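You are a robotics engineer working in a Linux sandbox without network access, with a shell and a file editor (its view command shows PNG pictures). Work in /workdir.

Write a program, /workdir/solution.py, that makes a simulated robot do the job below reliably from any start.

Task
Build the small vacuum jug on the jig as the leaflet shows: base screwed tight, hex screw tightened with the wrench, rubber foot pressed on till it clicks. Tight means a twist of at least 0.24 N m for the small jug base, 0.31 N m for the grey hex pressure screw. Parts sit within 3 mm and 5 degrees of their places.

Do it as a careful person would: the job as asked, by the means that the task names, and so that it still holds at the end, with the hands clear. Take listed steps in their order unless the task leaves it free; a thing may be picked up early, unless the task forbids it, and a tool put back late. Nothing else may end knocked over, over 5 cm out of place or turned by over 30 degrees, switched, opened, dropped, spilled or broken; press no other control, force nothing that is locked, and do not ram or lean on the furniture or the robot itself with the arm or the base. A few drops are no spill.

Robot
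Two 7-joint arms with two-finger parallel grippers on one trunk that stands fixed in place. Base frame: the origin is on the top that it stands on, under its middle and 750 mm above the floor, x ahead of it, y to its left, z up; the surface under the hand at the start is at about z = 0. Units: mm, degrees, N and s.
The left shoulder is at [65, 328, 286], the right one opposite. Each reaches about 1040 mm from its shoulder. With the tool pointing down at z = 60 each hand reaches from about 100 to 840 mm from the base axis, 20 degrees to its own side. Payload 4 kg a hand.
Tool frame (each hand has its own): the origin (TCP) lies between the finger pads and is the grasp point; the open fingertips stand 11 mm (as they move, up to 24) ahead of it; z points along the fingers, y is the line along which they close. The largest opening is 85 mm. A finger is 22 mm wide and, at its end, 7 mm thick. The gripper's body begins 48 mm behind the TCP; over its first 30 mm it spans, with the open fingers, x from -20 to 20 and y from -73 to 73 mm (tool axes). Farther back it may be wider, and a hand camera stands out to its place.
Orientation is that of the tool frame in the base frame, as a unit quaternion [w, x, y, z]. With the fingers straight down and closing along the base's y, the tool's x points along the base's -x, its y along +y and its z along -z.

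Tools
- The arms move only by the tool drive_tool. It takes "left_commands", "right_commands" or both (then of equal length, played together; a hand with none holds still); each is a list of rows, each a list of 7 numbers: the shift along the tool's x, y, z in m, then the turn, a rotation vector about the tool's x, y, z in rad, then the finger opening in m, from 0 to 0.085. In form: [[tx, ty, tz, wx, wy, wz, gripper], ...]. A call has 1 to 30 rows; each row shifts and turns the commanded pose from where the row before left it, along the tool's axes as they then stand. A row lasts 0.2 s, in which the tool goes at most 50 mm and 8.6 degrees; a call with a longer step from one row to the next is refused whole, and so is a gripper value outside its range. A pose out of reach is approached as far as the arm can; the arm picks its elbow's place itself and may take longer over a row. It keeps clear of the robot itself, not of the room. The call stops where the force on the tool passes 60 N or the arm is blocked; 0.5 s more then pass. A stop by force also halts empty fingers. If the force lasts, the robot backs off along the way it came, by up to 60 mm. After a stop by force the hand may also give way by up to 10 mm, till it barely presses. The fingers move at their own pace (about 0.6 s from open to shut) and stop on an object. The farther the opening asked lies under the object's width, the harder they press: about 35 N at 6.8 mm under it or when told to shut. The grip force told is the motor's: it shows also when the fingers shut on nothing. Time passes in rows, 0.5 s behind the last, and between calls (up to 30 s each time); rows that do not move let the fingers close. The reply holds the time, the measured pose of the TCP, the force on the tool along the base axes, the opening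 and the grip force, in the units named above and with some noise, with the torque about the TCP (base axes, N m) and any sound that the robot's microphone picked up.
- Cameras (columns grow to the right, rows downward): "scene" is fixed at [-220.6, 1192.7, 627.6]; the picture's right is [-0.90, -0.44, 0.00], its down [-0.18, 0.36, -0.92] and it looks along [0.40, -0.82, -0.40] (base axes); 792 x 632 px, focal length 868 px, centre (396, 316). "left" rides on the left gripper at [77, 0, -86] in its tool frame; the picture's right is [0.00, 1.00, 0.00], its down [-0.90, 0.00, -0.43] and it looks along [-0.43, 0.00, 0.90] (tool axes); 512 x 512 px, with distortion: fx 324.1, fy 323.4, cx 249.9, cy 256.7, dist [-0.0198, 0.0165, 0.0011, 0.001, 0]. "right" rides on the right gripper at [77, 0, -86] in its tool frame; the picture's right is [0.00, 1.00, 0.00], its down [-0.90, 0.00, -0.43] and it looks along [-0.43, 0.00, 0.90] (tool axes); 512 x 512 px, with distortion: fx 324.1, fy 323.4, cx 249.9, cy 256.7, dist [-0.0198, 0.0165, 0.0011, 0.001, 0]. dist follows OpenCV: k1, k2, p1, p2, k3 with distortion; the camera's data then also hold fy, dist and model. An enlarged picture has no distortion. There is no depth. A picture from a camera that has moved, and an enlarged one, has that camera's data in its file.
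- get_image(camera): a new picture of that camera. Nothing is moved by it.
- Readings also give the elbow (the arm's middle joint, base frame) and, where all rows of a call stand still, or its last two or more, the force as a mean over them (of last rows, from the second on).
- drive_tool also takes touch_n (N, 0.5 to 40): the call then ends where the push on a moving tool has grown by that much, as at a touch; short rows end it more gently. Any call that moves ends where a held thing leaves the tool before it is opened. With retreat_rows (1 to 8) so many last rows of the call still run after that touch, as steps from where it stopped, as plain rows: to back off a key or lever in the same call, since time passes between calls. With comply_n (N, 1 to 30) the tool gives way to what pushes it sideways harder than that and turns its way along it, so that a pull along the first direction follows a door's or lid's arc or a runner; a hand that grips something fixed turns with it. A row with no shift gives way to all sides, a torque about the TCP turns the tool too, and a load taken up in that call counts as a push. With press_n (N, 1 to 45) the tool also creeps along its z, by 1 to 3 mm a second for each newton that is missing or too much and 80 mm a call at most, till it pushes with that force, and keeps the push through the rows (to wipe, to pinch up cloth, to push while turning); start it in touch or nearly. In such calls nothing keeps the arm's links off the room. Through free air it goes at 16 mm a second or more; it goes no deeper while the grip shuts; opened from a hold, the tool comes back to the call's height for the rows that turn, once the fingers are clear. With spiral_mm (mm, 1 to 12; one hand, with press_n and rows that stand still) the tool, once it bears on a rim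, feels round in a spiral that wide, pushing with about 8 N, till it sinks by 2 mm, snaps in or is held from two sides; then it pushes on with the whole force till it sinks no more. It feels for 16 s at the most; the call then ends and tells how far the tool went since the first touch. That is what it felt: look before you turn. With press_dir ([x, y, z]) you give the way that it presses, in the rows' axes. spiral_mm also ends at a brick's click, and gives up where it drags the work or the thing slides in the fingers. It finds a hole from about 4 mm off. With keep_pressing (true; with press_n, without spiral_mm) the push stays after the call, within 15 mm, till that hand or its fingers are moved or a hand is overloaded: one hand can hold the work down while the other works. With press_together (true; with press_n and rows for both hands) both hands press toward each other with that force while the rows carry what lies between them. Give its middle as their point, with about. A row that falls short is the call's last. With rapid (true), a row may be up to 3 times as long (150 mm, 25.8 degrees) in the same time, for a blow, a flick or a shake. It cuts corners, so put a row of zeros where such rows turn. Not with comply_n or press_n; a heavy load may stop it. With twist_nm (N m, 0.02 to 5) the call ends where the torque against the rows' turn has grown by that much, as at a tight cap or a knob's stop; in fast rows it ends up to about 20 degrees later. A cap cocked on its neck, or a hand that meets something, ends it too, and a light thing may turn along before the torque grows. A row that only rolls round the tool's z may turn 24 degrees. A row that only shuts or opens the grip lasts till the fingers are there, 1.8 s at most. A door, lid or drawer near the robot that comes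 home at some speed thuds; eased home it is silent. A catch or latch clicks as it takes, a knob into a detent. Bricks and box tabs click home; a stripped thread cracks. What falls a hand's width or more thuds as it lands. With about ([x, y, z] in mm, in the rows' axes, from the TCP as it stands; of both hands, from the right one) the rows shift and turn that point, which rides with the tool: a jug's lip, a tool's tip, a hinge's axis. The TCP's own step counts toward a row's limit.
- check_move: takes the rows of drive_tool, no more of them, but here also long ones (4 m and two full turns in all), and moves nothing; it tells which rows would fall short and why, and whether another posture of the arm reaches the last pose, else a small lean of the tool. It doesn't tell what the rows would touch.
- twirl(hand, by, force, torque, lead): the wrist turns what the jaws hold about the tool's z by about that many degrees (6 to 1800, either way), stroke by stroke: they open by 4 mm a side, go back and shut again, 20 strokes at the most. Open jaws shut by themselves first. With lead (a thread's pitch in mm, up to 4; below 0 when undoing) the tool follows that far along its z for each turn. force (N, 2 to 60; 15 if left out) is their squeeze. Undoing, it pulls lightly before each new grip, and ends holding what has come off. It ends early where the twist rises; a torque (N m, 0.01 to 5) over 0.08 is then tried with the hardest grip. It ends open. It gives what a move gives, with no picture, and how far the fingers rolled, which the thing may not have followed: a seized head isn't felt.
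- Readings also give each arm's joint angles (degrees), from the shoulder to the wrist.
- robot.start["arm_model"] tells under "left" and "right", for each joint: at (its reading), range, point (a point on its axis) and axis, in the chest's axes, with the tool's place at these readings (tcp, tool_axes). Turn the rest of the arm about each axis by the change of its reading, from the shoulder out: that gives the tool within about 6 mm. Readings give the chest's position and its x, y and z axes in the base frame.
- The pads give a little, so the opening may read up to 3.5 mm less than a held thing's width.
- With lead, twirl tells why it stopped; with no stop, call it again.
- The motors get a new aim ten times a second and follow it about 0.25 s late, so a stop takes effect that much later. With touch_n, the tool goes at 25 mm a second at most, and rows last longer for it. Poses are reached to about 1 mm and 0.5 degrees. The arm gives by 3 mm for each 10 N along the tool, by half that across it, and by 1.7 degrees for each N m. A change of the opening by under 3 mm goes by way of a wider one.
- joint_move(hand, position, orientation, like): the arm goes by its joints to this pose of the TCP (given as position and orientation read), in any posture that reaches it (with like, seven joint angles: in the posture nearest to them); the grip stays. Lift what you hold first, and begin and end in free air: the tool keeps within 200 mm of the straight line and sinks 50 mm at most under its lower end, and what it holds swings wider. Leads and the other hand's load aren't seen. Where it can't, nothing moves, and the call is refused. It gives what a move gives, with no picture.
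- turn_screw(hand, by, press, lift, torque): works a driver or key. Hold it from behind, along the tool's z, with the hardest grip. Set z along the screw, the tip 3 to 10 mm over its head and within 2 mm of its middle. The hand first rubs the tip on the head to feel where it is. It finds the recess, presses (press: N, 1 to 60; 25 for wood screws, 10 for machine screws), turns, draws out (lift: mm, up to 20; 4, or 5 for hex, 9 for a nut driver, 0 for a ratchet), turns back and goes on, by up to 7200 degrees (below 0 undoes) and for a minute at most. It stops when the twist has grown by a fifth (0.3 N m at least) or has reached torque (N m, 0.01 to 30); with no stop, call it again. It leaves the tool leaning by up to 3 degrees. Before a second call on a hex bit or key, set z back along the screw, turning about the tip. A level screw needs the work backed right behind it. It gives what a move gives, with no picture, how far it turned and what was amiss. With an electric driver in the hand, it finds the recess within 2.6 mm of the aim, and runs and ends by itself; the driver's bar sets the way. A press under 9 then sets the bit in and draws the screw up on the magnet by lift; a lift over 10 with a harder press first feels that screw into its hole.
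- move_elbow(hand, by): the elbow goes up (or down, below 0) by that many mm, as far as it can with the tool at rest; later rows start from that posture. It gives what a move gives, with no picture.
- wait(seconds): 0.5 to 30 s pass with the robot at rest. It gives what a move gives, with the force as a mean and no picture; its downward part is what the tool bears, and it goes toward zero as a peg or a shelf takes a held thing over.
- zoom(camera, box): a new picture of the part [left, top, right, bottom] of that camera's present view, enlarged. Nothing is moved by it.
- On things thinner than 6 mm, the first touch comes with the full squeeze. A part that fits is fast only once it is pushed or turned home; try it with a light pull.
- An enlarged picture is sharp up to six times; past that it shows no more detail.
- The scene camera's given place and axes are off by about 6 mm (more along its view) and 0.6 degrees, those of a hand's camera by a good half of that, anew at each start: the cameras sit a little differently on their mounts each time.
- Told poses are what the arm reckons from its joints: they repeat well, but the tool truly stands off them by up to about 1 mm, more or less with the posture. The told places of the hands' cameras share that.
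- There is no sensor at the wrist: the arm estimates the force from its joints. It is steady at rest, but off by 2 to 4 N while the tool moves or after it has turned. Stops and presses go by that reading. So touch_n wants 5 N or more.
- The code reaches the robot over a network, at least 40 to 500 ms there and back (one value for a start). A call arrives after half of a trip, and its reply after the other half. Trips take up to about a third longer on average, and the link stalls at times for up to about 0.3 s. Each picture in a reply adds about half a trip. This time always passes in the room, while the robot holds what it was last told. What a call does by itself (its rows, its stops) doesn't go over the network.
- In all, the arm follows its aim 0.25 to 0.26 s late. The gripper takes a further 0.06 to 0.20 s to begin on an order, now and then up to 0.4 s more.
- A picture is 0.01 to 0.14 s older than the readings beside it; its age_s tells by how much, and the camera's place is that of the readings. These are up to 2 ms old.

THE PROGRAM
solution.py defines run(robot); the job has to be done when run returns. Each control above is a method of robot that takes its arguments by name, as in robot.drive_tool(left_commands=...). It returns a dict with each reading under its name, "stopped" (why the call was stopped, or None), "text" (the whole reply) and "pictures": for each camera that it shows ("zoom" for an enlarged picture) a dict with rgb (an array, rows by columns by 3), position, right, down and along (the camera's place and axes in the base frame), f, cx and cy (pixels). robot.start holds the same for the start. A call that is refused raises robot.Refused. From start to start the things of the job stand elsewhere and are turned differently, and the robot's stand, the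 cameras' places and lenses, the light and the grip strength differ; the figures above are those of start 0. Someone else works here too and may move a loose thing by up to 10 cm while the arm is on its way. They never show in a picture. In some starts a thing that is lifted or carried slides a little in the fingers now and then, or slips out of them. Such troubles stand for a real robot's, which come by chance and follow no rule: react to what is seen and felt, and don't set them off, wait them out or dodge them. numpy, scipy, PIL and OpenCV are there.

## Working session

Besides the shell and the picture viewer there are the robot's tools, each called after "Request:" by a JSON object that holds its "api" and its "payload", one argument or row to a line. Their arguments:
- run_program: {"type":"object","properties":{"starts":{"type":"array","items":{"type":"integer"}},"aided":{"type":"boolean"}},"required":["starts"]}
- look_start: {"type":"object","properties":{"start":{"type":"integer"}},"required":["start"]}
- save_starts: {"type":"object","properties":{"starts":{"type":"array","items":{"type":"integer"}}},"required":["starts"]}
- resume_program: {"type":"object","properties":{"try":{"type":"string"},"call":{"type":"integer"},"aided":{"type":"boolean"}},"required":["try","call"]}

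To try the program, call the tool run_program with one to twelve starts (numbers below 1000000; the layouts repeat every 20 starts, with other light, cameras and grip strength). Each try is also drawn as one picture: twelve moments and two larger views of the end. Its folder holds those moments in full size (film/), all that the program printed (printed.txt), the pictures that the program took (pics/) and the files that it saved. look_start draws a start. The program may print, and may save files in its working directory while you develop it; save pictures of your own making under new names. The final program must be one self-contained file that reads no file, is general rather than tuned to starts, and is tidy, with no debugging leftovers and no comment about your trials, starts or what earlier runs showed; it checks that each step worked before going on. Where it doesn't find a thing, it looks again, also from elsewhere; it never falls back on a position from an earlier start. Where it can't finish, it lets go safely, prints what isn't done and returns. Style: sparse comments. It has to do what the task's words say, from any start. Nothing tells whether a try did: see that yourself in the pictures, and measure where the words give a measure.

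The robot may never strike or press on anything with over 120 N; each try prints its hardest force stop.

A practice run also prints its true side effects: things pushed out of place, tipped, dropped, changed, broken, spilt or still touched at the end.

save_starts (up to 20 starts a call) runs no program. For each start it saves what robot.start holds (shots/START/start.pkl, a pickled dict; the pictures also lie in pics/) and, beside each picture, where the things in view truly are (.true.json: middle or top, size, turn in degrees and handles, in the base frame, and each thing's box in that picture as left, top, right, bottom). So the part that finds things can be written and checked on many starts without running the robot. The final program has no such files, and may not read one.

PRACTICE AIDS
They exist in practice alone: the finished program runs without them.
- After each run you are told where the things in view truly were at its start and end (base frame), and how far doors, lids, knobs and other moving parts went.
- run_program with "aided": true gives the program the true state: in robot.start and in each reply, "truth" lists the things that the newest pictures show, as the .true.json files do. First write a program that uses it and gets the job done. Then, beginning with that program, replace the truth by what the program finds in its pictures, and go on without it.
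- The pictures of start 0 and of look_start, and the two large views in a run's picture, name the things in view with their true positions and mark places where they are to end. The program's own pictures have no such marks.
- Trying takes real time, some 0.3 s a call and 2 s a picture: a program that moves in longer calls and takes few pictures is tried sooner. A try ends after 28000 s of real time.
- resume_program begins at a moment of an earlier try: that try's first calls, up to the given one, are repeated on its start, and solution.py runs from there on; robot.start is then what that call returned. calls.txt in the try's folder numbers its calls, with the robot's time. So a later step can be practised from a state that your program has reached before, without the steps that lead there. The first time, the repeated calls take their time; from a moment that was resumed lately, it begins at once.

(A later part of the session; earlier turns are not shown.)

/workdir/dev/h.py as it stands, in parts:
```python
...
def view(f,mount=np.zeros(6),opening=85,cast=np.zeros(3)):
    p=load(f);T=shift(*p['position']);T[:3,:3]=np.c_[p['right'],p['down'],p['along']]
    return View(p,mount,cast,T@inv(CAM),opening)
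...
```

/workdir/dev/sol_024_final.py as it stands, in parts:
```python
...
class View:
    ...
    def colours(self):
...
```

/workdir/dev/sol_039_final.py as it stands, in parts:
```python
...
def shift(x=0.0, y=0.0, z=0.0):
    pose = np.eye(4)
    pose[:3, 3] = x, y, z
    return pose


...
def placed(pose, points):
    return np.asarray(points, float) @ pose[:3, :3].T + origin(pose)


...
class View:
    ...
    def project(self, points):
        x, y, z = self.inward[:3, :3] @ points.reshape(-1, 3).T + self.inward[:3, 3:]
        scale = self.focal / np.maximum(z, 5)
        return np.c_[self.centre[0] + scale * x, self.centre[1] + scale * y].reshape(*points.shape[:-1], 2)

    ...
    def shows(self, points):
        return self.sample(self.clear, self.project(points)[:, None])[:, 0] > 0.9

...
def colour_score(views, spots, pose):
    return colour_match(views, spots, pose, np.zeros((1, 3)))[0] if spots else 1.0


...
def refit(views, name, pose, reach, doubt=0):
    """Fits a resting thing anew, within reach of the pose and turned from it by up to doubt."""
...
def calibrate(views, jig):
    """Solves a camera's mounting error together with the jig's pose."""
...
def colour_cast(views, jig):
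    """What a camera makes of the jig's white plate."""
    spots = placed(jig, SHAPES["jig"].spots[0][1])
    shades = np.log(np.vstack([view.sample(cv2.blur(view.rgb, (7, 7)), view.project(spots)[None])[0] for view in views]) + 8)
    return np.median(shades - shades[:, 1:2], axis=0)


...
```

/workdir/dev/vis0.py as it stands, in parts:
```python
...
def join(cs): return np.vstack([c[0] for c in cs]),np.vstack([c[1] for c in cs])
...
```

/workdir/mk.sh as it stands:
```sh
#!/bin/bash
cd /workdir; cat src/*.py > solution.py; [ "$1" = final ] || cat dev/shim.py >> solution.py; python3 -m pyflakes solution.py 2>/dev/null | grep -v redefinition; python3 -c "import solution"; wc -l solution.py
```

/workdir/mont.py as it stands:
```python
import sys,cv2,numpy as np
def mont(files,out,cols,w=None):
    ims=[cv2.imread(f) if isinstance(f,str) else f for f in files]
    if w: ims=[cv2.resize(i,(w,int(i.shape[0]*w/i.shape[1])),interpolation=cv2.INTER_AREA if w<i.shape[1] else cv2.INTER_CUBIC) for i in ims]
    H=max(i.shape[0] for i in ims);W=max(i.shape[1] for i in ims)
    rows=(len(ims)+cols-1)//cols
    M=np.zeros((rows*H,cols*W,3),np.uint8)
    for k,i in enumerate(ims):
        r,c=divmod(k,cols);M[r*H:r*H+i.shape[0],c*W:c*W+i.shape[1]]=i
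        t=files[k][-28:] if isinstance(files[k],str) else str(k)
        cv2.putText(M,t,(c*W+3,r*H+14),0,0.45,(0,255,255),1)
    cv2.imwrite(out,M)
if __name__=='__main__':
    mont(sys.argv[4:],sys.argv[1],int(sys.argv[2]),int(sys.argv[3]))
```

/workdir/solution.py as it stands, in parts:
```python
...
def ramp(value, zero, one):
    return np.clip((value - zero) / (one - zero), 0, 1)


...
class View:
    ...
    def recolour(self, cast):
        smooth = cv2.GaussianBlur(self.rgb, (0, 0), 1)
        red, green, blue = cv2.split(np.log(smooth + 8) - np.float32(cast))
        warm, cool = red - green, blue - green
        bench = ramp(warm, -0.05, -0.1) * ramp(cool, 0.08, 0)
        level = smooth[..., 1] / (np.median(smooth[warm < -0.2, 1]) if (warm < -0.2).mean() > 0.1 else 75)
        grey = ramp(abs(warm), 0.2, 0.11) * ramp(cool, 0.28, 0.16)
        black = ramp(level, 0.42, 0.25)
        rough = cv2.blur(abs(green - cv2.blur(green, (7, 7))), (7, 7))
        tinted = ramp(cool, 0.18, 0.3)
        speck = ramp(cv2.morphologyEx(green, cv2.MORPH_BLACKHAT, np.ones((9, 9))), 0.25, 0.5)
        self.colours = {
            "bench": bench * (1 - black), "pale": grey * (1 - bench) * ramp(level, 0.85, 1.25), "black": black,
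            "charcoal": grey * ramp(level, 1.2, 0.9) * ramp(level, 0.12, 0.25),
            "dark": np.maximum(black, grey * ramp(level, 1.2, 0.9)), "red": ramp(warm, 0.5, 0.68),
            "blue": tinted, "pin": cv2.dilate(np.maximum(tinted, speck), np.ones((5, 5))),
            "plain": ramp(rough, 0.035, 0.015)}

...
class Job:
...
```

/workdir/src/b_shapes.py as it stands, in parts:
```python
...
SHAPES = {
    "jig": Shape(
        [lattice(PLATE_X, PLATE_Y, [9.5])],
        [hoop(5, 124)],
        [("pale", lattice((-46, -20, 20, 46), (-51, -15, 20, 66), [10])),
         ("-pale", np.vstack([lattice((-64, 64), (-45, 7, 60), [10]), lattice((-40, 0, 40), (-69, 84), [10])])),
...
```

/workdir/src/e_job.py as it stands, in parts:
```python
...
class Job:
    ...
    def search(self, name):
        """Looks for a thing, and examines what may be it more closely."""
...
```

Request:
{"api": "run_program", "payload": {
  "starts": [312,313,314,315,316,317,318,319,320,321,322,323]
}}

```text
start 312: the program ran to its end; ended at 974 s after 489 calls; force stops 0; side effects: none; picture: runs/039_start312/film.png
truly, at the start (base frame, mm): small seal ring middle [385.0, 286.0, 37.0], turned -90.0 degrees; small glass liner middle [259.0, 386.0, 66.0], turned -67.0 degrees; red rubber cushion middle [375.0, 71.0, 7.0], turned -90.0 degrees; small jug base middle [208.0, -164.0, 38.0], turned 158.0 degrees; grey hex pressure screw middle [431.0, -87.0, 11.0], turned -21.0 degrees; grey rubber foot middle [185.0, -360.0, 11.0], turned 117.0 degrees; bench socket wrench middle [401.0, -297.0, 36.0], turned -69.0 degrees; leaflet middle [595.0, -34.0, 133.0], turned -90.0 degrees; box of cushions middle [655.0, 410.0, 30.0], turned -85.0 degrees
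truly, at the end (base frame, mm): small jug shell middle [326.0, -49.0, 63.0], turned -90.0 degrees; small seal ring middle [381.0, 267.0, 28.0], turned -12.0 degrees; small glass liner middle [259.0, 386.0, 66.0], turned -67.0 degrees; red rubber cushion middle [375.0, 71.0, 7.0], turned -90.0 degrees; small jug base middle [208.0, -164.0, 38.0], turned 158.0 degrees; grey hex pressure screw middle [431.0, -87.0, 11.0], turned -21.0 degrees; grey rubber foot middle [185.0, -360.0, 11.0], turned 117.0 degrees; bench socket wrench middle [401.0, -297.0, 36.0], turned -69.0 degrees
Trying again: the ring does not go into its place.
Trying again: the ring has shifted in the fingers.
Trying again: the ring is nowhere to be seen.
Trying again: the ring is nowhere to be seen.
Stopped: the ring is nowhere to be seen. Not done: seal ring in the shell, liner in the shell, cushion on the liner, base on the shell, base screwed tight, screw in the base, screw started, wrench on the screw, screw tightened, wrench off the screw, screw checked, foot on the base, foot pressed home, wrench put back.

start 313: the program ran to its end; ended at 861 s after 470 calls; force stops 0; side effects: none; picture: runs/039_start313/film.png
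truly, at the start (base frame, mm): small jug shell middle [284.0, 225.0, 53.0], turned -130.0 degrees; small seal ring middle [385.0, 386.0, 37.0], turned -90.0 degrees; small glass liner middle [490.0, 288.0, 66.0], turned 18.0 degrees; red rubber cushion middle [186.0, 83.0, 7.0], turned -58.0 degrees; small jug base middle [177.0, -37.0, 38.0], turned 84.0 degrees; grey hex pressure screw middle [364.0, -261.0, 11.0], turned 87.0 degrees; grey rubber foot middle [161.0, -336.0, 11.0], turned 120.0 degrees; bench socket wrench middle [412.0, -114.0, 36.0], turned -111.0 degrees; leaflet middle [597.0, -12.0, 133.0], turned -86.0 degrees
truly, at the end (base frame, mm): small jug shell middle [324.0, 52.0, 63.0], turned -92.0 degrees; small seal ring middle [324.0, 40.0, 26.0], turned -180.0 degrees; small glass liner middle [324.0, 40.0, 95.0], turned -28.0 degrees; red rubber cushion middle [324.0, 40.0, 159.0], turned -46.0 degrees; small jug base middle [324.0, 40.0, 144.0], turned 101.0 degrees; grey rubber foot middle [324.0, 40.0, 185.0], turned 79.0 degrees
The jug is built.

start 314: the program ran to its end; ended at 1127 s after 581 calls; force stops 0; side effects: none; picture: runs/039_start314/film.png
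truly, at the start (base frame, mm): small jug shell middle [387.0, 94.0, 53.0], turned 65.0 degrees; small seal ring middle [335.0, 436.0, 37.0], turned -90.0 degrees; small glass liner middle [186.0, 308.0, 66.0], turned -149.0 degrees; red rubber cushion middle [174.0, 221.0, 7.0], turned 153.0 degrees; small jug base middle [223.0, -162.0, 38.0], turned -162.0 degrees; grey hex pressure screw middle [147.0, -206.0, 11.0], turned 97.0 degrees; grey rubber foot middle [287.0, -323.0, 11.0], turned 99.0 degrees; bench socket wrench middle [341.0, -89.0, 36.0], turned -107.0 degrees; leaflet middle [555.0, 110.0, 133.0], turned -91.0 degrees
truly, at the end (base frame, mm): small jug shell middle [274.0, 102.0, 63.0], turned -92.0 degrees; small seal ring middle [274.0, 90.0, 26.0], turned -151.0 degrees; small glass liner middle [274.0, 90.0, 95.0], turned -177.0 degrees; red rubber cushion middle [275.0, 90.0, 159.0], turned 125.0 degrees; small jug base middle [274.0, 90.0, 144.0], turned -140.0 degrees; grey rubber foot middle [274.0, 90.0, 185.0], turned 99.0 degrees
Trying again: the shell does not go into its place.
The jug is built.

start 315: the program ran to its end; ended at 1129 s after 593 calls; force stops 0; side effects: none; picture: runs/039_start315/film.png
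truly, at the start (base frame, mm): small jug shell middle [414.0, 43.0, 53.0], turned -129.0 degrees; small seal ring middle [385.0, 286.0, 37.0], turned -90.0 degrees; small glass liner middle [136.0, 218.0, 66.0], turned 100.0 degrees; red rubber cushion middle [507.0, 209.0, 7.0], turned -171.0 degrees; small jug base middle [193.0, -364.0, 38.0], turned -25.0 degrees; grey hex pressure screw middle [289.0, -178.0, 11.0], turned -13.0 degrees; grey rubber foot middle [225.0, -267.0, 11.0], turned -9.0 degrees; leaflet middle [619.0, -60.0, 133.0], turned -90.0 degrees; bench socket wrench middle [470.0, -186.0, 36.0], turned -85.0 degrees
truly, at the end (base frame, mm): small jug shell middle [325.0, -49.0, 63.0], turned -92.0 degrees; small seal ring middle [324.0, -60.0, 26.0], turned -132.0 degrees; red rubber cushion middle [325.0, -60.0, 159.0], turned 141.0 degrees; small jug base middle [324.0, -60.0, 144.0], turned -48.0 degrees; grey hex pressure screw middle [324.0, -60.0, 178.0], turned -106.0 degrees; grey rubber foot middle [324.0, -61.0, 185.0], turned 12.0 degrees
The jug is built.

start 316: the program ran to its end; ended at 916 s after 485 calls; force stops 0; side effects: none; picture: runs/039_start316/film.png
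truly, at the start (base frame, mm): small jug shell middle [266.0, 101.0, 53.0], turned -39.0 degrees; small seal ring middle [385.0, 286.0, 37.0], turned -90.0 degrees; small glass liner middle [236.0, 269.0, 66.0], turned -144.0 degrees; red rubber cushion middle [431.0, 88.0, 7.0], turned -49.0 degrees; small jug base middle [158.0, -235.0, 38.0], turned -96.0 degrees; grey hex pressure screw middle [450.0, -47.0, 11.0], turned 115.0 degrees; grey rubber foot middle [414.0, -219.0, 11.0], turned 69.0 degrees; bench socket wrench middle [298.0, -312.0, 36.0], turned -75.0 degrees; leaflet middle [595.0, -55.0, 133.0], turned -92.0 degrees
truly, at the end (base frame, mm): small jug shell middle [325.0, -48.0, 63.0], turned -92.0 degrees; small seal ring middle [325.0, -60.0, 26.0], turned -145.0 degrees; small glass liner middle [325.0, -60.0, 95.0], turned -169.0 degrees; red rubber cushion middle [325.0, -60.0, 159.0], turned -75.0 degrees; small jug base middle [324.0, -60.0, 144.0], turned -78.0 degrees; grey hex pressure screw middle [324.0, -60.0, 178.0], turned 12.0 degrees; grey rubber foot middle [324.0, -60.0, 185.0], turned 109.0 degrees; bench socket wrench middle [298.0, -310.0, 36.0], turned -75.0 degrees
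The jug is built.

start 317: the program ran to its end; ended at 3859 s after 1599 calls; force stops 0; side effects: none; picture: runs/039_start317/film.png
truly, at the start (base frame, mm): small jug shell middle [81.0, 208.0, 53.0], turned -115.0 degrees; small seal ring middle [335.0, 536.0, 37.0], turned -90.0 degrees; small glass liner middle [297.0, 352.0, 66.0], turned -177.0 degrees; red rubber cushion middle [199.0, 418.0, 7.0], turned 48.0 degrees; small jug base middle [84.0, -163.0, 38.0], turned 14.0 degrees; grey hex pressure screw middle [98.0, 41.0, 11.0], turned 88.0 degrees; grey rubber foot middle [336.0, -216.0, 11.0], turned -43.0 degrees; bench socket wrench middle [406.0, 6.0, 36.0], turned -92.0 degrees; leaflet middle [558.0, 238.0, 133.0], turned -90.0 degrees; box of rubber feet middle [595.0, -270.0, 35.0], turned -94.0 degrees; box of cushions middle [605.0, 660.0, 30.0], turned -85.0 degrees
truly, at the end (base frame, mm): small jug shell middle [274.0, 202.0, 63.0], turned -90.0 degrees; small seal ring middle [274.0, 190.0, 26.0], turned -131.0 degrees; small glass liner middle [275.0, 190.0, 95.0], turned 141.0 degrees; red rubber cushion middle [148.0, 600.0, 7.0], turned 129.0 degrees; small jug base middle [84.0, -163.0, 38.0], turned 14.0 degrees; grey hex pressure screw middle [98.0, 41.0, 11.0], turned 88.0 degrees; grey rubber foot middle [336.0, -216.0, 11.0], turned -43.0 degrees
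Trying again: a part slipped out of the fingers.
Trying again: the cushion could not be picked up.
Trying again: the cushion could not be picked up.
Trying again: a part slipped out of the fingers.
Trying again: the cushion could not be picked up.
Trying again: the cushion could not be picked up.
Trying again: a part slipped out of the fingers.
Stopped: a part slipped out of the fingers. Not done: cushion on the liner, base on the shell, base screwed tight, screw in the base, screw started, wrench on the screw, screw tightened, wrench off the screw, screw checked, foot on the base, foot pressed home, wrench put back.

start 318: the program ran to its end; ended at 933 s after 437 calls; force stops 0; side effects: none; picture: runs/039_start318/film.png
truly, at the start (base frame, mm): small jug shell middle [321.0, 221.0, 53.0], turned -140.0 degrees; small seal ring middle [285.0, 486.0, 37.0], turned -90.0 degrees; small glass liner middle [187.0, 286.0, 66.0], turned -157.0 degrees; red rubber cushion middle [74.0, 158.0, 7.0], turned 126.0 degrees; small jug base middle [118.0, 4.0, 38.0], turned 171.0 degrees; grey hex pressure screw middle [19.0, -84.0, 11.0], turned -160.0 degrees; grey rubber foot middle [321.0, -328.0, 11.0], turned -28.0 degrees; bench socket wrench middle [354.0, -123.0, 36.0], turned -72.0 degrees; leaflet middle [519.0, 140.0, 133.0], turned -90.0 degrees; box of rubber feet middle [545.0, -320.0, 35.0], turned -94.0 degrees
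truly, at the end (base frame, mm): small jug shell middle [224.0, 152.0, 63.0], turned -92.0 degrees; small seal ring middle [224.0, 140.0, 26.0], turned 166.0 degrees; small glass liner middle [225.0, 140.0, 95.0], turned 178.0 degrees; small jug base middle [224.0, 140.0, 144.0], turned 147.0 degrees; grey rubber foot middle [224.0, 140.0, 185.0], turned -7.0 degrees; box of cushions middle [555.0, 610.0, 30.0], turned -85.0 degrees; box of rubber feet middle [545.0, -320.0, 35.0], turned -94.0 degrees
The jug is built.

start 319: the program ran to its end; ended at 936 s after 470 calls; force stops 0; side effects: none; picture: runs/039_start319/film.png
truly, at the start (base frame, mm): small jug shell middle [339.0, 152.0, 53.0], turned 105.0 degrees; small seal ring middle [335.0, 336.0, 37.0], turned -90.0 degrees; red rubber cushion middle [249.0, 407.0, 7.0], turned -111.0 degrees; small jug base middle [122.0, 76.0, 38.0], turned 174.0 degrees; grey hex pressure screw middle [368.0, -34.0, 11.0], turned 175.0 degrees; grey rubber foot middle [254.0, -246.0, 11.0], turned 117.0 degrees; leaflet middle [559.0, -48.0, 133.0], turned -93.0 degrees; bench socket wrench middle [384.0, -253.0, 36.0], turned -98.0 degrees
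truly, at the end (base frame, mm): small jug shell middle [274.0, 1.0, 63.0], turned -92.0 degrees; small seal ring middle [275.0, -11.0, 26.0], turned -142.0 degrees; red rubber cushion middle [275.0, -10.0, 159.0], turned -138.0 degrees; small jug base middle [274.0, -10.0, 144.0], turned 153.0 degrees; grey hex pressure screw middle [274.0, -10.0, 178.0], turned 154.0 degrees; grey rubber foot middle [274.0, -10.0, 185.0], turned 137.0 degrees; bench socket wrench middle [385.0, -251.0, 36.0], turned -98.0 degrees; box of rubber feet middle [595.0, -470.0, 35.0], turned -94.0 degrees
The jug is built.

start 320: the program ran to its end; ended at 2001 s after 1016 calls; force stops 0; side effects: none; picture: runs/039_start320/film.png
truly, at the start (base frame, mm): small jug shell middle [295.0, 240.0, 53.0], turned 17.0 degrees; small seal ring middle [385.0, 486.0, 37.0], turned -90.0 degrees; small glass liner middle [378.0, 275.0, 29.0], turned -174.0 degrees; red rubber cushion middle [485.0, 370.0, 7.0], turned 145.0 degrees; small jug base middle [294.0, -4.0, 38.0], turned -98.0 degrees; grey hex pressure screw middle [272.0, -89.0, 11.0], turned 160.0 degrees; grey rubber foot middle [397.0, -298.0, 11.0], turned -42.0 degrees; bench socket wrench middle [448.0, -107.0, 36.0], turned -91.0 degrees; leaflet middle [593.0, 79.0, 133.0], turned -89.0 degrees; box of rubber feet middle [645.0, -320.0, 35.0], turned -94.0 degrees
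truly, at the end (base frame, mm): small jug shell middle [324.0, 152.0, 63.0], turned -92.0 degrees; small seal ring middle [324.0, 140.0, 26.0], turned -167.0 degrees; small glass liner middle [324.0, 140.0, 95.0], turned 138.0 degrees; red rubber cushion middle [324.0, 140.0, 159.0], turned 100.0 degrees; small jug base middle [324.0, 140.0, 144.0], turned -80.0 degrees; grey hex pressure screw middle [324.0, 140.0, 178.0], turned 114.0 degrees; grey rubber foot middle [397.0, -298.0, 11.0], turned -42.0 degrees
Trying again: the foot is nowhere to be seen.
Trying again: the foot is nowhere to be seen.
Trying again: the foot is nowhere to be seen.
Trying again: the foot is nowhere to be seen.
Stopped: the foot is nowhere to be seen. Not done: foot on the base, foot pressed home, wrench put back.

start 321: the program ran to its end; ended at 898 s after 466 calls; force stops 0; side effects: none; picture: runs/039_start321/film.png
truly, at the start (base frame, mm): small jug shell middle [379.0, 81.0, 53.0], turned 41.0 degrees; small seal ring middle [385.0, 286.0, 37.0], turned -90.0 degrees; small glass liner middle [498.0, 293.0, 66.0], turned 16.0 degrees; red rubber cushion middle [292.0, 266.0, 7.0], turned 124.0 degrees; small jug base middle [181.0, -60.0, 38.0], turned 53.0 degrees; grey hex pressure screw middle [299.0, -450.0, 11.0], turned 169.0 degrees; grey rubber foot middle [169.0, -334.0, 11.0], turned 17.0 degrees; bench socket wrench middle [401.0, -274.0, 36.0], turned -119.0 degrees; leaflet middle [609.0, -134.0, 133.0], turned -87.0 degrees; box of cushions middle [655.0, 410.0, 30.0], turned -85.0 degrees
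truly, at the end (base frame, mm): small jug shell middle [324.0, -48.0, 63.0], turned -92.0 degrees; small seal ring middle [324.0, -60.0, 26.0], turned -137.0 degrees; small glass liner middle [325.0, -60.0, 95.0], turned -47.0 degrees; red rubber cushion middle [325.0, -60.0, 159.0], turned 98.0 degrees; small jug base middle [324.0, -60.0, 144.0], turned 31.0 degrees; grey rubber foot middle [324.0, -60.0, 185.0], turned 51.0 degrees; bench socket wrench middle [400.0, -275.0, 36.0], turned -119.0 degrees
Trying again: a part slipped out of the fingers.
The jug is built.

start 322: the program ran to its end; ended at 936 s after 510 calls; force stops 0; side effects: none; picture: runs/039_start322/film.png
truly, at the start (base frame, mm): small jug shell middle [235.0, 137.0, 53.0], turned 23.0 degrees; small seal ring middle [385.0, 386.0, 37.0], turned -90.0 degrees; small glass liner middle [273.0, 329.0, 66.0], turned 13.0 degrees; red rubber cushion middle [487.0, 422.0, 7.0], turned -5.0 degrees; small jug base middle [307.0, -104.0, 38.0], turned -171.0 degrees; grey hex pressure screw middle [393.0, -67.0, 11.0], turned 4.0 degrees; grey rubber foot middle [142.0, -252.0, 11.0], turned -100.0 degrees; bench socket wrench middle [407.0, -263.0, 36.0], turned -70.0 degrees; leaflet middle [563.0, 112.0, 133.0], turned -96.0 degrees; box of rubber feet middle [645.0, -420.0, 35.0], turned -94.0 degrees
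truly, at the end (base frame, mm): small jug shell middle [325.0, 53.0, 63.0], turned -91.0 degrees; small seal ring middle [382.0, 410.0, 28.0], turned -175.0 degrees; small glass liner middle [273.0, 329.0, 66.0], turned 13.0 degrees; red rubber cushion middle [487.0, 422.0, 7.0], turned -5.0 degrees; small jug base middle [307.0, -104.0, 38.0], turned -171.0 degrees; grey hex pressure screw middle [393.0, -67.0, 11.0], turned 4.0 degrees; grey rubber foot middle [142.0, -252.0, 11.0], turned -100.0 degrees; bench socket wrench middle [407.0, -263.0, 36.0], turned -70.0 degrees
Trying again: the ring has shifted in the fingers.
Trying again: the ring is nowhere to be seen.
Trying again: the ring is nowhere to be seen.
Trying again: the ring is nowhere to be seen.
Stopped: the ring is nowhere to be seen. Not done: seal ring in the shell, liner in the shell, cushion on the liner, base on the shell, base screwed tight, screw in the base, screw started, wrench on the screw, screw tightened, wrench off the screw, screw checked, foot on the base, foot pressed home, wrench put back.

start 323: the program ran to its end; ended at 894 s after 447 calls; force stops 0; side effects: none; picture: runs/039_start323/film.png
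truly, at the start (base frame, mm): small jug shell middle [253.0, 355.0, 53.0], turned -90.0 degrees; small seal ring middle [385.0, 286.0, 37.0], turned -90.0 degrees; small glass liner middle [211.0, 210.0, 66.0], turned 41.0 degrees; red rubber cushion middle [272.0, 121.0, 7.0], turned -142.0 degrees; small jug base middle [162.0, -69.0, 38.0], turned 111.0 degrees; grey hex pressure screw middle [235.0, -334.0, 11.0], turned -90.0 degrees; grey rubber foot middle [137.0, -214.0, 11.0], turned -34.0 degrees; leaflet middle [553.0, -28.0, 133.0], turned -91.0 degrees; bench socket wrench middle [369.0, -277.0, 36.0], turned -108.0 degrees; box of cushions middle [655.0, 410.0, 30.0], turned -85.0 degrees
truly, at the end (base frame, mm): small jug shell middle [324.0, -48.0, 63.0], turned -92.0 degrees; small seal ring middle [324.0, -60.0, 26.0], turned -134.0 degrees; small jug base middle [324.0, -60.0, 144.0], turned 89.0 degrees; grey rubber foot middle [324.0, -60.0, 185.0], turned -34.0 degrees; bench socket wrench middle [369.0, -276.0, 36.0], turned -108.0 degrees
The jug is built.
```

```bash
cd /workdir && for s in 312 322; do ls runs/039_start$s/pics/*zoom.png | sed -n 21,32p | xargs -n1 basename | tr '\n' ' '; echo; done; python mont.py v/a.png 6 300 $(ls runs/039_start312/pics/*zoom.png | sed -n 23,28p) $(ls runs/039_start322/pics/*zoom.png | sed -n 23,28p)
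```

```text
097_zoom.png 100_zoom.png 106_zoom.png 115_zoom.png 155_zoom.png 202_zoom.png 204_zoom.png 206_zoom.png 209_zoom.png 211_zoom.png 213_zoom.png 216_zoom.png 
088_zoom.png 090_zoom.png 094_zoom.png 102_zoom.png 114_zoom.png 116_zoom.png 118_zoom.png 122_zoom.png 124_zoom.png 126_zoom.png 129_zoom.png 132_zoom.png 
```

View /workdir/v/a.png

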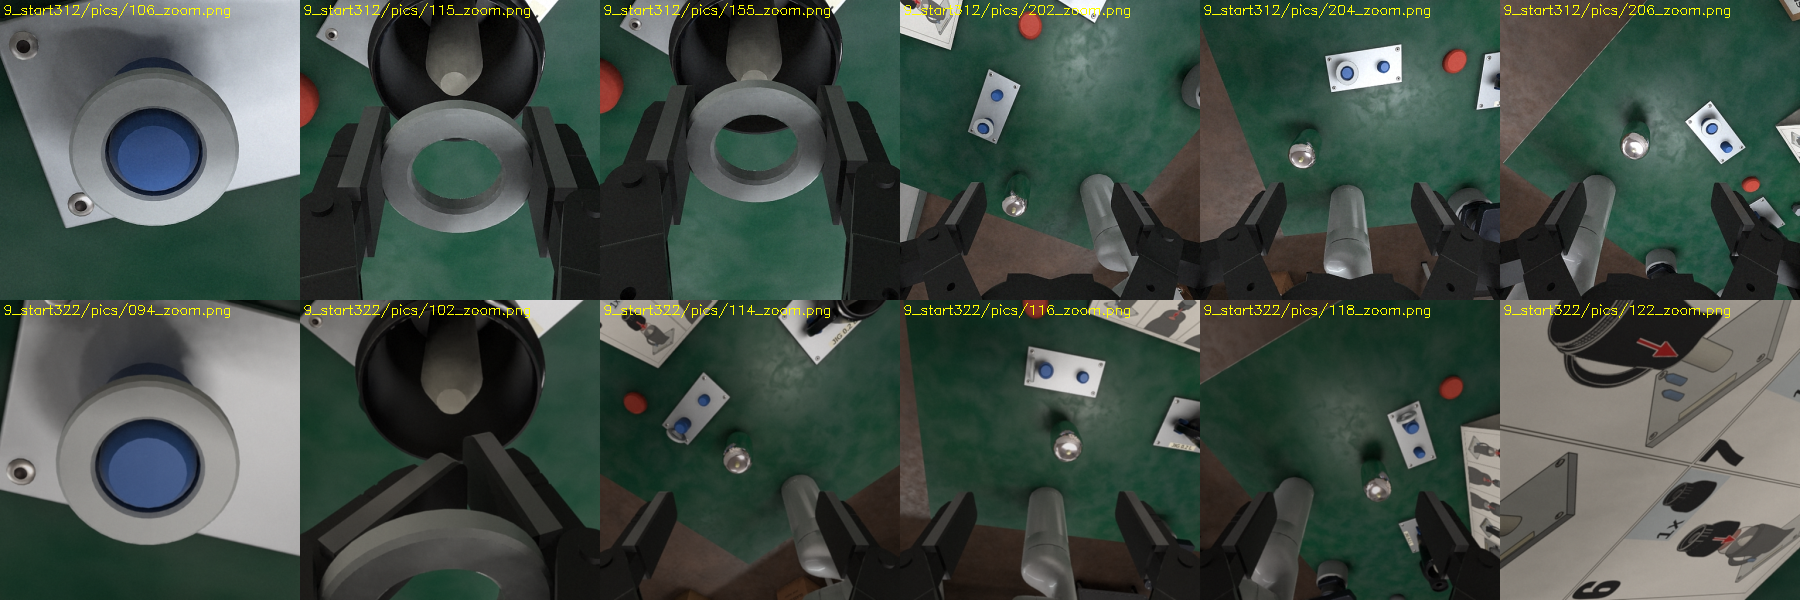

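```bash
cd /workdir && cat > dev/t_un.py <<'EOF'
# rebuild mounts/casts for an unaided, shim-free run
exec(open('/workdir/dev/h.py').read())
def zooms(d):return sorted(glob.glob(d+'/pics/*zoom.png'),key=lambda f:int(os.path.basename(f).split('_')[0]))
def setup(d,post):
    fs=zooms(d);out={}
    for a,side in enumerate(('left','right')):
        V=[view(f) for f in fs[4*a:4*a+4]+fs[12-4*a:16-4*a]];m,j=calibrate(V,shift(*post));out[side]=m,colour_cast(V[-4:],j)
    return fs,out
EOF
cat > /tmp/t.py <<'EOF'
exec(open('/workdir/dev/t_un.py').read())
fs,C=setup('runs/039_start320',(325,140));print(C)
V=[view(f,C['left' if i<4 else 'right'][0],85,C['left' if i<4 else 'right'][1]) for i,f in enumerate(fs[:8])]
p=shift(397,-298);S=[v for v in V if v.shows(placed(p,[[0,0,22]])).any()];p,e=refit(S,'foot',p,5);print(len(S),e,[round(colour_score(S,[s],p),2) for s in SHAPES['foot'].spots])
ims=[]
for v in S:
    u=v.project(placed(p,[0,0,22])).astype(int);print(v.rgb[u[1],u[0]],[round(colour_score([v],[s],p),2) for s in SHAPES['foot'].spots])
    for im in (v.rgb[...,::-1],np.dstack([v.colours[k] for k in('plain','bench','pale')])*255):ims.append(cv2.resize(im.astype(np.uint8),(380,380)))
cv2.imwrite('v/a.png',np.hstack(ims[:4]))
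EOF
python /tmp/t.py; ls runs/039_start317/pics/*zoom.png | wc -l; python mont.py v/b.png 6 300 $(ls runs/039_start317/pics/*zoom.png | sort -t/ -k4 -n | sed -n 29,46p)
```

```text
{'left': (array([-1.95, -2.62,  0.45,  0.49, -0.23, -0.24]), array([ 0.02,  0.  , -0.01], dtype=float32)), 'right': (array([ 3.57, -0.23,  4.58, -0.24,  0.33,  0.64]), array([ 0.,  0., -0.], dtype=float32))}
4 0.32415011525154114 [np.float64(0.41), np.float64(0.91), np.float64(0.79)]
[252. 254. 253.] [np.float64(0.29), np.float64(0.71), np.float64(0.71)]
[255. 254. 255.] [np.float64(0.33), np.float64(0.71), np.float64(0.71)]
[255. 254. 254.] [np.float64(0.37), np.float64(0.71), np.float64(0.5)]
[255. 254. 255.] [np.float64(0.29), np.float64(0.71), np.float64(0.54)]
400
```

View /workdir/v/a.png

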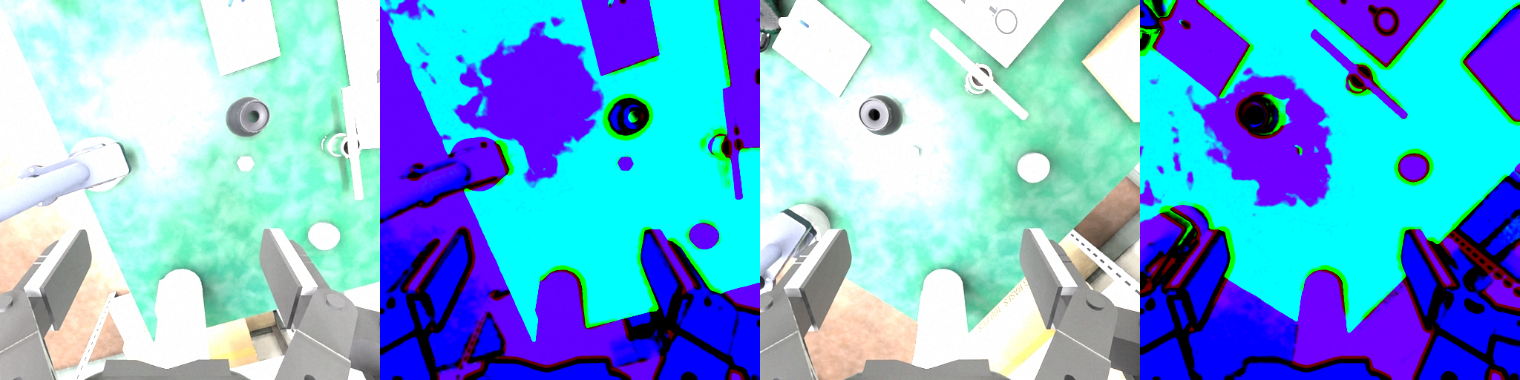

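View /workdir/v/b.png

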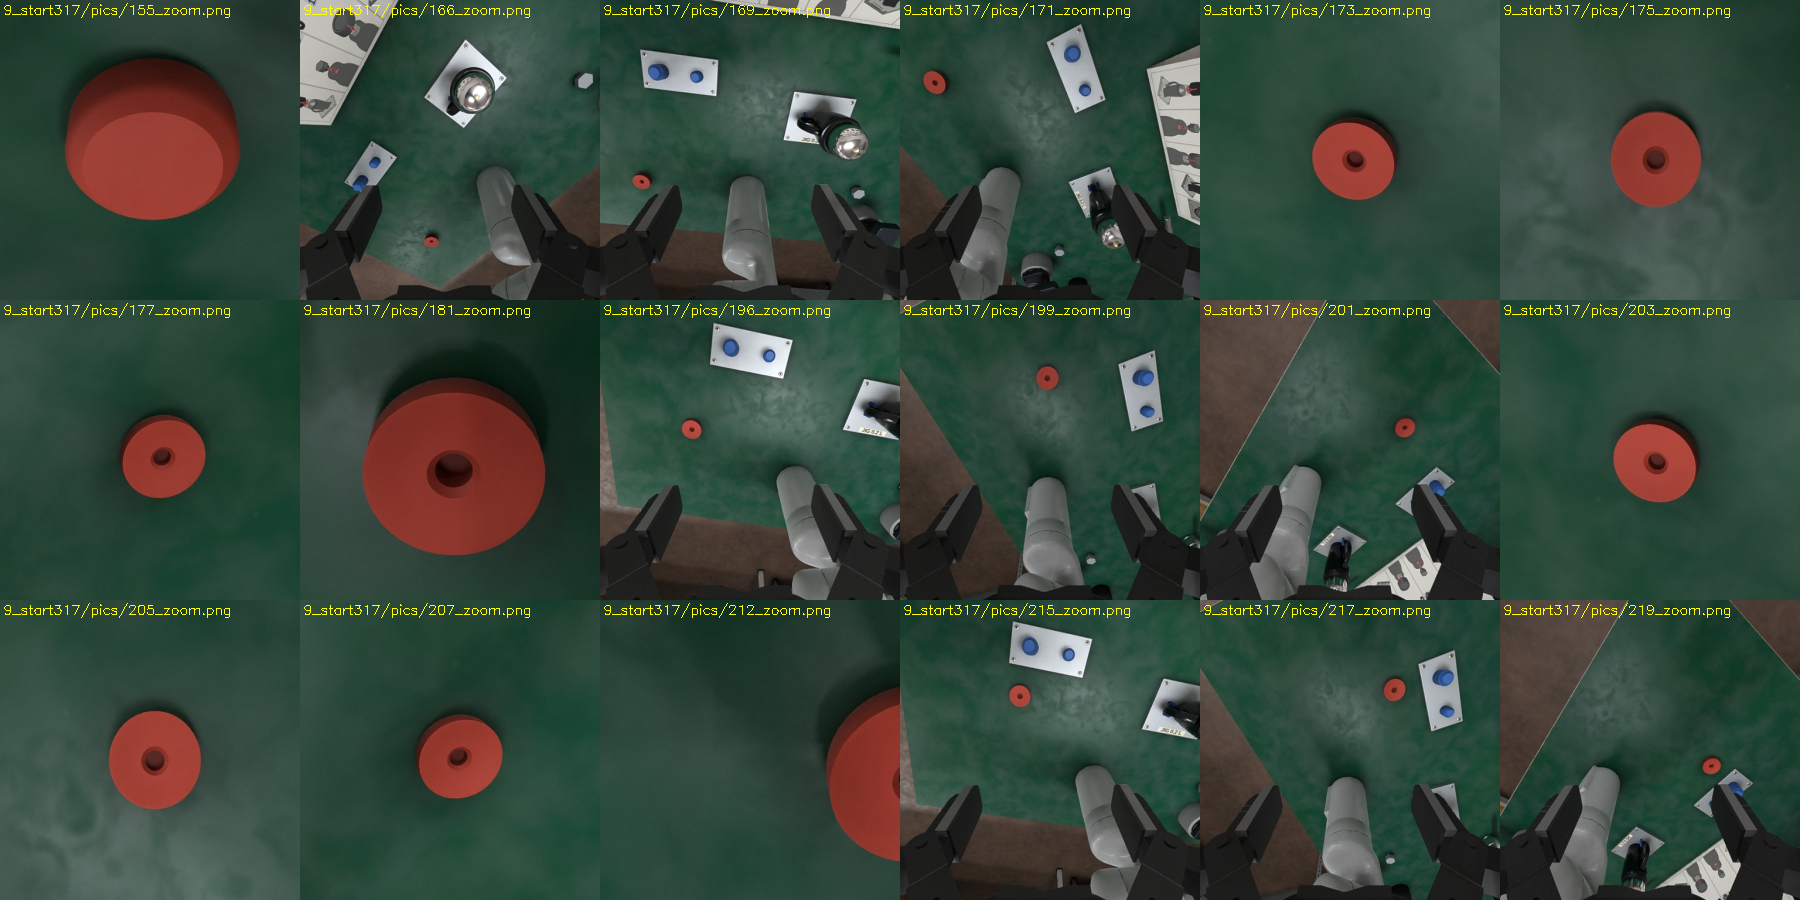

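Request:
{"api": "save_starts", "payload": {
  "starts": [1000,1001,1002,1003,1004,1005,1006,1007,1008,1009,1010,1011,1012,1013,1014,1015,1016,1017,1018,1019]
}}

```text
shots/1000: start.pkl, pics/000_scene.true.json, pics/000_right.true.json, pics/000_left.true.json
shots/1001: start.pkl, pics/000_scene.true.json, pics/000_right.true.json, pics/000_left.true.json
shots/1002: start.pkl, pics/000_scene.true.json, pics/000_right.true.json, pics/000_left.true.json
shots/1003: start.pkl, pics/000_scene.true.json, pics/000_right.true.json, pics/000_left.true.json
shots/1004: start.pkl, pics/000_scene.true.json, pics/000_right.true.json, pics/000_left.true.json
shots/1005: start.pkl, pics/000_scene.true.json, pics/000_right.true.json, pics/000_left.true.json
shots/1006: start.pkl, pics/000_scene.true.json, pics/000_right.true.json, pics/000_left.true.json
shots/1007: start.pkl, pics/000_scene.true.json, pics/000_right.true.json, pics/000_left.true.json
shots/1008: start.pkl, pics/000_scene.true.json, pics/000_right.true.json, pics/000_left.true.json
shots/1009: start.pkl, pics/000_scene.true.json, pics/000_right.true.json, pics/000_left.true.json
shots/1010: start.pkl, pics/000_scene.true.json, pics/000_right.true.json, pics/000_left.true.json
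shots/1011: start.pkl, pics/000_scene.true.json, pics/000_right.true.json, pics/000_left.true.json
shots/1012: start.pkl, pics/000_scene.true.json, pics/000_right.true.json, pics/000_left.true.json
shots/1013: start.pkl, pics/000_scene.true.json, pics/000_right.true.json, pics/000_left.true.json
shots/1014: start.pkl, pics/000_scene.true.json, pics/000_right.true.json, pics/000_left.true.json
shots/1015: start.pkl, pics/000_scene.true.json, pics/000_right.true.json, pics/000_left.true.json
shots/1016: start.pkl, pics/000_scene.true.json, pics/000_right.true.json, pics/000_left.true.json
shots/1017: start.pkl, pics/000_scene.true.json, pics/000_right.true.json, pics/000_left.true.json
shots/1018: start.pkl, pics/000_scene.true.json, pics/000_right.true.json, pics/000_left.true.json
shots/1019: start.pkl, pics/000_scene.true.json, pics/000_right.true.json, pics/000_left.true.json
```

```bash
cd /workdir && cat > dev/t_exp.py <<'EOF'
import glob,cv2,numpy as np,re
R={}
for f in glob.glob('/workdir/shots/*/pics/*_left.png')+glob.glob('/workdir/shots/*/pics/*_right.png')+glob.glob('/workdir/runs/*/pics/000_left.png')+glob.glob('/workdir/runs/*/pics/000_right.png'):
    k=(int(re.search(r'(?:shots/|start)(\d+)/',f)[1]),f.split('_')[-1][0])
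    if k in R:continue
    im=cv2.imread(f).astype(np.float32);s=cv2.GaussianBlur(im,(0,0),1);b,g,r=cv2.split(np.log(s+8));m=r-g<-0.2
    if m.mean()<.03:m=r-g<np.quantile(r-g,.05)
    G=im[...,1];hf=abs(G-cv2.GaussianBlur(G,(0,0),1.5));sh=np.quantile(abs(cv2.Laplacian(cv2.GaussianBlur(G,(0,0),.6),-1)),.998)/np.quantile(np.hypot(cv2.Sobel(s[...,1],-1,1,0),cv2.Sobel(s[...,1],-1,0,1)),.998)
    R[k]=(np.median(s[...,1][m]),np.median(hf[m]),100*sh,100*np.median((r-g)[m]),100*np.median((b-g)[m]))
print(len(R))
for i,n in enumerate(('level','noise','sharp','warm','cool')):
    L=sorted(R,key=lambda k:R[k][i]);f=lambda L:' '.join(f'{k[0]}{k[1]}:{R[k][i]:.{int(i in(1,2))}f}' for k in L)
    print(n,f(L[:7]),'| med',f([L[len(L)//2]]),'|',f(L[-9:]))
EOF
python dev/t_exp.py
```

```text
238
level 1l:48 18l:51 214r:51 206r:51 13r:53 322l:53 246l:53 | med 70r:68 | 65r:89 207r:91 1011r:92 61l:92 212l:93 12l:95 61r:100 12r:110 320r:250
noise 223l:0.4 70l:0.4 322r:0.5 2l:0.5 225r:0.5 42l:0.5 69l:0.5 | med 219l:0.8 | 4l:1.5 220r:1.5 241l:1.5 1014r:1.6 313l:1.6 17r:1.6 242r:1.6 1017l:1.6 207l:1.6
sharp 207r:9.5 246r:9.6 17r:10.8 215r:10.8 1001l:10.8 244r:10.9 250r:10.9 | med 38l:16.2 | 318l:23.8 207l:24.2 319r:24.6 224r:24.7 1008r:25.2 220r:25.5 46l:25.6 4l:25.7 7l:25.9
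warm 225l:-64 1000l:-59 19l:-58 33r:-58 202r:-57 15r:-56 247r:-56 | med 23l:-52 | 12l:-46 244r:-46 22l:-46 42l:-46 0r:-46 1014r:-46 24r:-46 242l:-45 249l:-45
cool 243l:-32 8r:-29 42l:-29 1014r:-29 213l:-29 241r:-28 44r:-28 | med 114l:-21 | 14l:-15 229l:-15 204l:-15 1009l:-14 20r:-14 46l:-14 225l:-13 230l:-13 20l:-12
```

```bash
cd /workdir && python mont.py v/a.png 6 300 runs/039_start320/pics/000_{right,left,scene}.png $(ls runs/039_start320/pics/*zoom.png | sort -t/ -k4 -n | sed -n '7,10p;60,64p'); python - <<'EOF'
import glob,cv2,numpy as np,os,json
fs=sorted(glob.glob('runs/039_start320/pics/*zoom.png'),key=lambda f:int(os.path.basename(f).split('_')[0]))
print([int(np.median(cv2.imread(f)[...,1])) for f in fs[:110]])
print(open('runs/039_start320/pics/000_right.json').read()[:600])
EOF
```

```text
[67, 73, 73, 72, 254, 252, 247, 253, 254, 254, 254, 253, 81, 72, 79, 69, 67, 70, 64, 63, 72, 70, 125, 63, 55, 63, 72, 68, 75, 67, 71, 65, 66, 55, 62, 73, 68, 64, 63, 64, 61, 58, 60, 68, 59, 71, 61, 58, 53, 67, 70, 72, 69, 69, 253, 253, 253, 253, 251, 255, 254, 228, 247, 218, 254, 254, 254, 254, 254, 254, 254, 70, 63, 67, 68, 71, 72, 77, 254, 253, 253, 252, 241, 66, 87, 76, 255, 253, 200, 75, 114, 87, 73, 69, 70, 77, 75, 72, 75, 253, 254, 251, 253, 244, 254, 254, 63, 91, 77, 62]
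{"position": [374.8, -82.7, 405.4], "right": [-0.0019, 1.0, -0.0007], "down": [0.9033, 0.0021, 0.429], "along": [0.429, 0.0002, -0.9033], "f": 324.1, "cx": 249.9, "cy": 256.7, "fy": 323.4, "dist": [-0.0198, 0.0165, 0.0011, 0.001, 0], "model": "radial", "age_s": 0.046}
```

View /workdir/v/a.png

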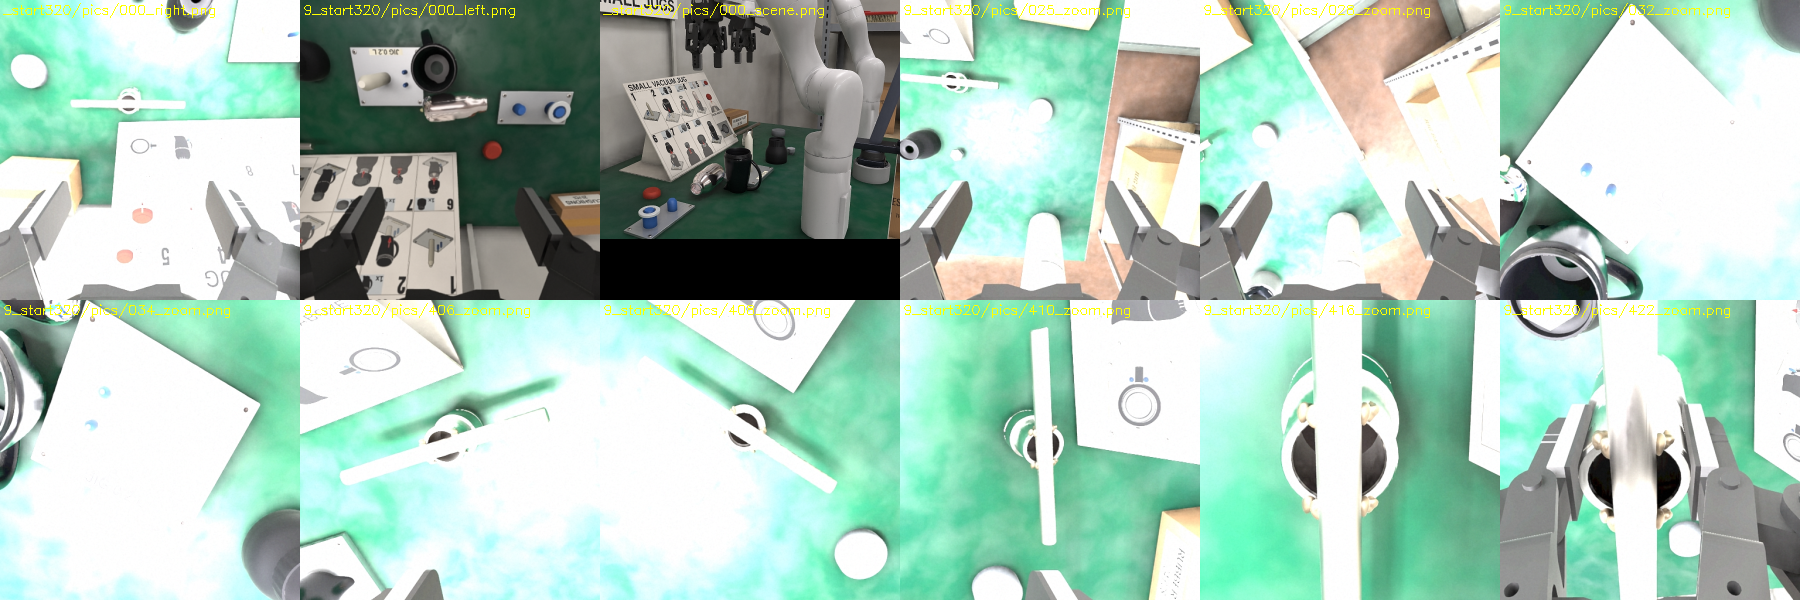

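```bash
cd /workdir && python - <<'EOF'
import sys;sys.path.insert(0,'dev');from ed import *
sub(V,"""        level = smooth[..., 1] / (np.median(smooth[warm < -0.2, 1]) if (warm < -0.2).mean() > 0.1 else 75)
""","""        exposure = np.median(smooth[warm < -0.2, 1]) if (warm < -0.2).mean() > 0.1 else 75
        level = smooth[..., 1] / exposure + ramp(smooth[..., 0], 235, 250)
""")
EOF
python /tmp/t.py | sed -n 2p
cat > dev/e_first.py <<'EOF'


_st=Job.steps
Job.steps=lambda s:_st(s)[:3]
EOF
./mk.sh; cat dev/e_first.py >> solution.py
```

```text
4 0.32415011525154114 [np.float64(0.91), np.float64(0.91), np.float64(0.79)]
1471 solution.py
```

Request:
{"api": "run_program", "payload": {
  "starts": [312,314,322],
  "aided": true
}}

```text
start 312: the program ran to its end; ended at 253 s after 103 calls; force stops 0; side effects: none; picture: runs/041_start312/film.png
truly, at the start (base frame, mm): small seal ring middle [385.0, 286.0, 37.0], turned -90.0 degrees; small glass liner middle [259.0, 386.0, 66.0], turned -67.0 degrees; red rubber cushion middle [375.0, 71.0, 7.0], turned -90.0 degrees; small jug base middle [208.0, -164.0, 38.0], turned 158.0 degrees; grey hex pressure screw middle [431.0, -87.0, 11.0], turned -21.0 degrees; grey rubber foot middle [185.0, -360.0, 11.0], turned 117.0 degrees; bench socket wrench middle [401.0, -297.0, 36.0], turned -69.0 degrees; leaflet middle [595.0, -34.0, 133.0], turned -90.0 degrees; box of cushions middle [655.0, 410.0, 30.0], turned -85.0 degrees
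truly, at the end (base frame, mm): small jug shell middle [325.0, -49.0, 63.0], turned -91.0 degrees; small seal ring middle [324.0, -60.0, 26.0], turned -112.0 degrees; small glass liner middle [259.0, 386.0, 66.0], turned -67.0 degrees; red rubber cushion middle [375.0, 71.0, 7.0], turned -90.0 degrees; small jug base middle [208.0, -164.0, 38.0], turned 158.0 degrees; grey hex pressure screw middle [431.0, -87.0, 11.0], turned -21.0 degrees; grey rubber foot middle [185.0, -360.0, 11.0], turned 117.0 degrees; bench socket wrench middle [401.0, -297.0, 36.0], turned -69.0 degrees
The jug is built.
elbow 551 cpu 25 ['h-1']

start 314: the program ran to its end; ended at 211 s after 95 calls; force stops 0; side effects: none; picture: runs/041_start314/film.png
truly, at the start (base frame, mm): small jug shell middle [387.0, 94.0, 53.0], turned 65.0 degrees; small seal ring middle [335.0, 436.0, 37.0], turned -90.0 degrees; small glass liner middle [186.0, 308.0, 66.0], turned -149.0 degrees; red rubber cushion middle [174.0, 221.0, 7.0], turned 153.0 degrees; small jug base middle [223.0, -162.0, 38.0], turned -162.0 degrees; grey hex pressure screw middle [147.0, -206.0, 11.0], turned 97.0 degrees; grey rubber foot middle [287.0, -323.0, 11.0], turned 99.0 degrees; bench socket wrench middle [341.0, -89.0, 36.0], turned -107.0 degrees; leaflet middle [555.0, 110.0, 133.0], turned -91.0 degrees
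truly, at the end (base frame, mm): small jug shell middle [275.0, 101.0, 63.0], turned -91.0 degrees; small seal ring middle [275.0, 89.0, 26.0], turned -148.0 degrees; small glass liner middle [186.0, 308.0, 66.0], turned -149.0 degrees; red rubber cushion middle [174.0, 221.0, 7.0], turned 153.0 degrees; small jug base middle [223.0, -162.0, 38.0], turned -162.0 degrees; grey hex pressure screw middle [147.0, -206.0, 11.0], turned 97.0 degrees; grey rubber foot middle [287.0, -323.0, 11.0], turned 99.0 degrees
The jug is built.
elbow 504 cpu 24 ['h-1', 'slide ring [ 1  0 -4  1]', 'slide ring [ 0  0 -4 -1]', 'moved shell 52', 'moved ring 51']

start 322: the program ran to its end; ended at 206 s after 98 calls; force stops 0; side effects: none; picture: runs/041_start322/film.png
truly, at the start (base frame, mm): small jug shell middle [235.0, 137.0, 53.0], turned 23.0 degrees; small seal ring middle [385.0, 386.0, 37.0], turned -90.0 degrees; small glass liner middle [273.0, 329.0, 66.0], turned 13.0 degrees; red rubber cushion middle [487.0, 422.0, 7.0], turned -5.0 degrees; small jug base middle [307.0, -104.0, 38.0], turned -171.0 degrees; grey hex pressure screw middle [393.0, -67.0, 11.0], turned 4.0 degrees; grey rubber foot middle [142.0, -252.0, 11.0], turned -100.0 degrees; bench socket wrench middle [407.0, -263.0, 36.0], turned -70.0 degrees; leaflet middle [563.0, 112.0, 133.0], turned -96.0 degrees; box of rubber feet middle [645.0, -420.0, 35.0], turned -94.0 degrees
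truly, at the end (base frame, mm): small jug shell middle [325.0, 53.0, 63.0], turned -90.0 degrees; small seal ring middle [325.0, 40.0, 26.0], turned -159.0 degrees; small glass liner middle [273.0, 329.0, 66.0], turned 13.0 degrees; red rubber cushion middle [487.0, 422.0, 7.0], turned -5.0 degrees; small jug base middle [307.0, -104.0, 38.0], turned -171.0 degrees; grey hex pressure screw middle [393.0, -67.0, 11.0], turned 4.0 degrees; grey rubber foot middle [142.0, -252.0, 11.0], turned -100.0 degrees; bench socket wrench middle [407.0, -263.0, 36.0], turned -70.0 degrees
The jug is built.
elbow 517 cpu 24 ['h-0']
```

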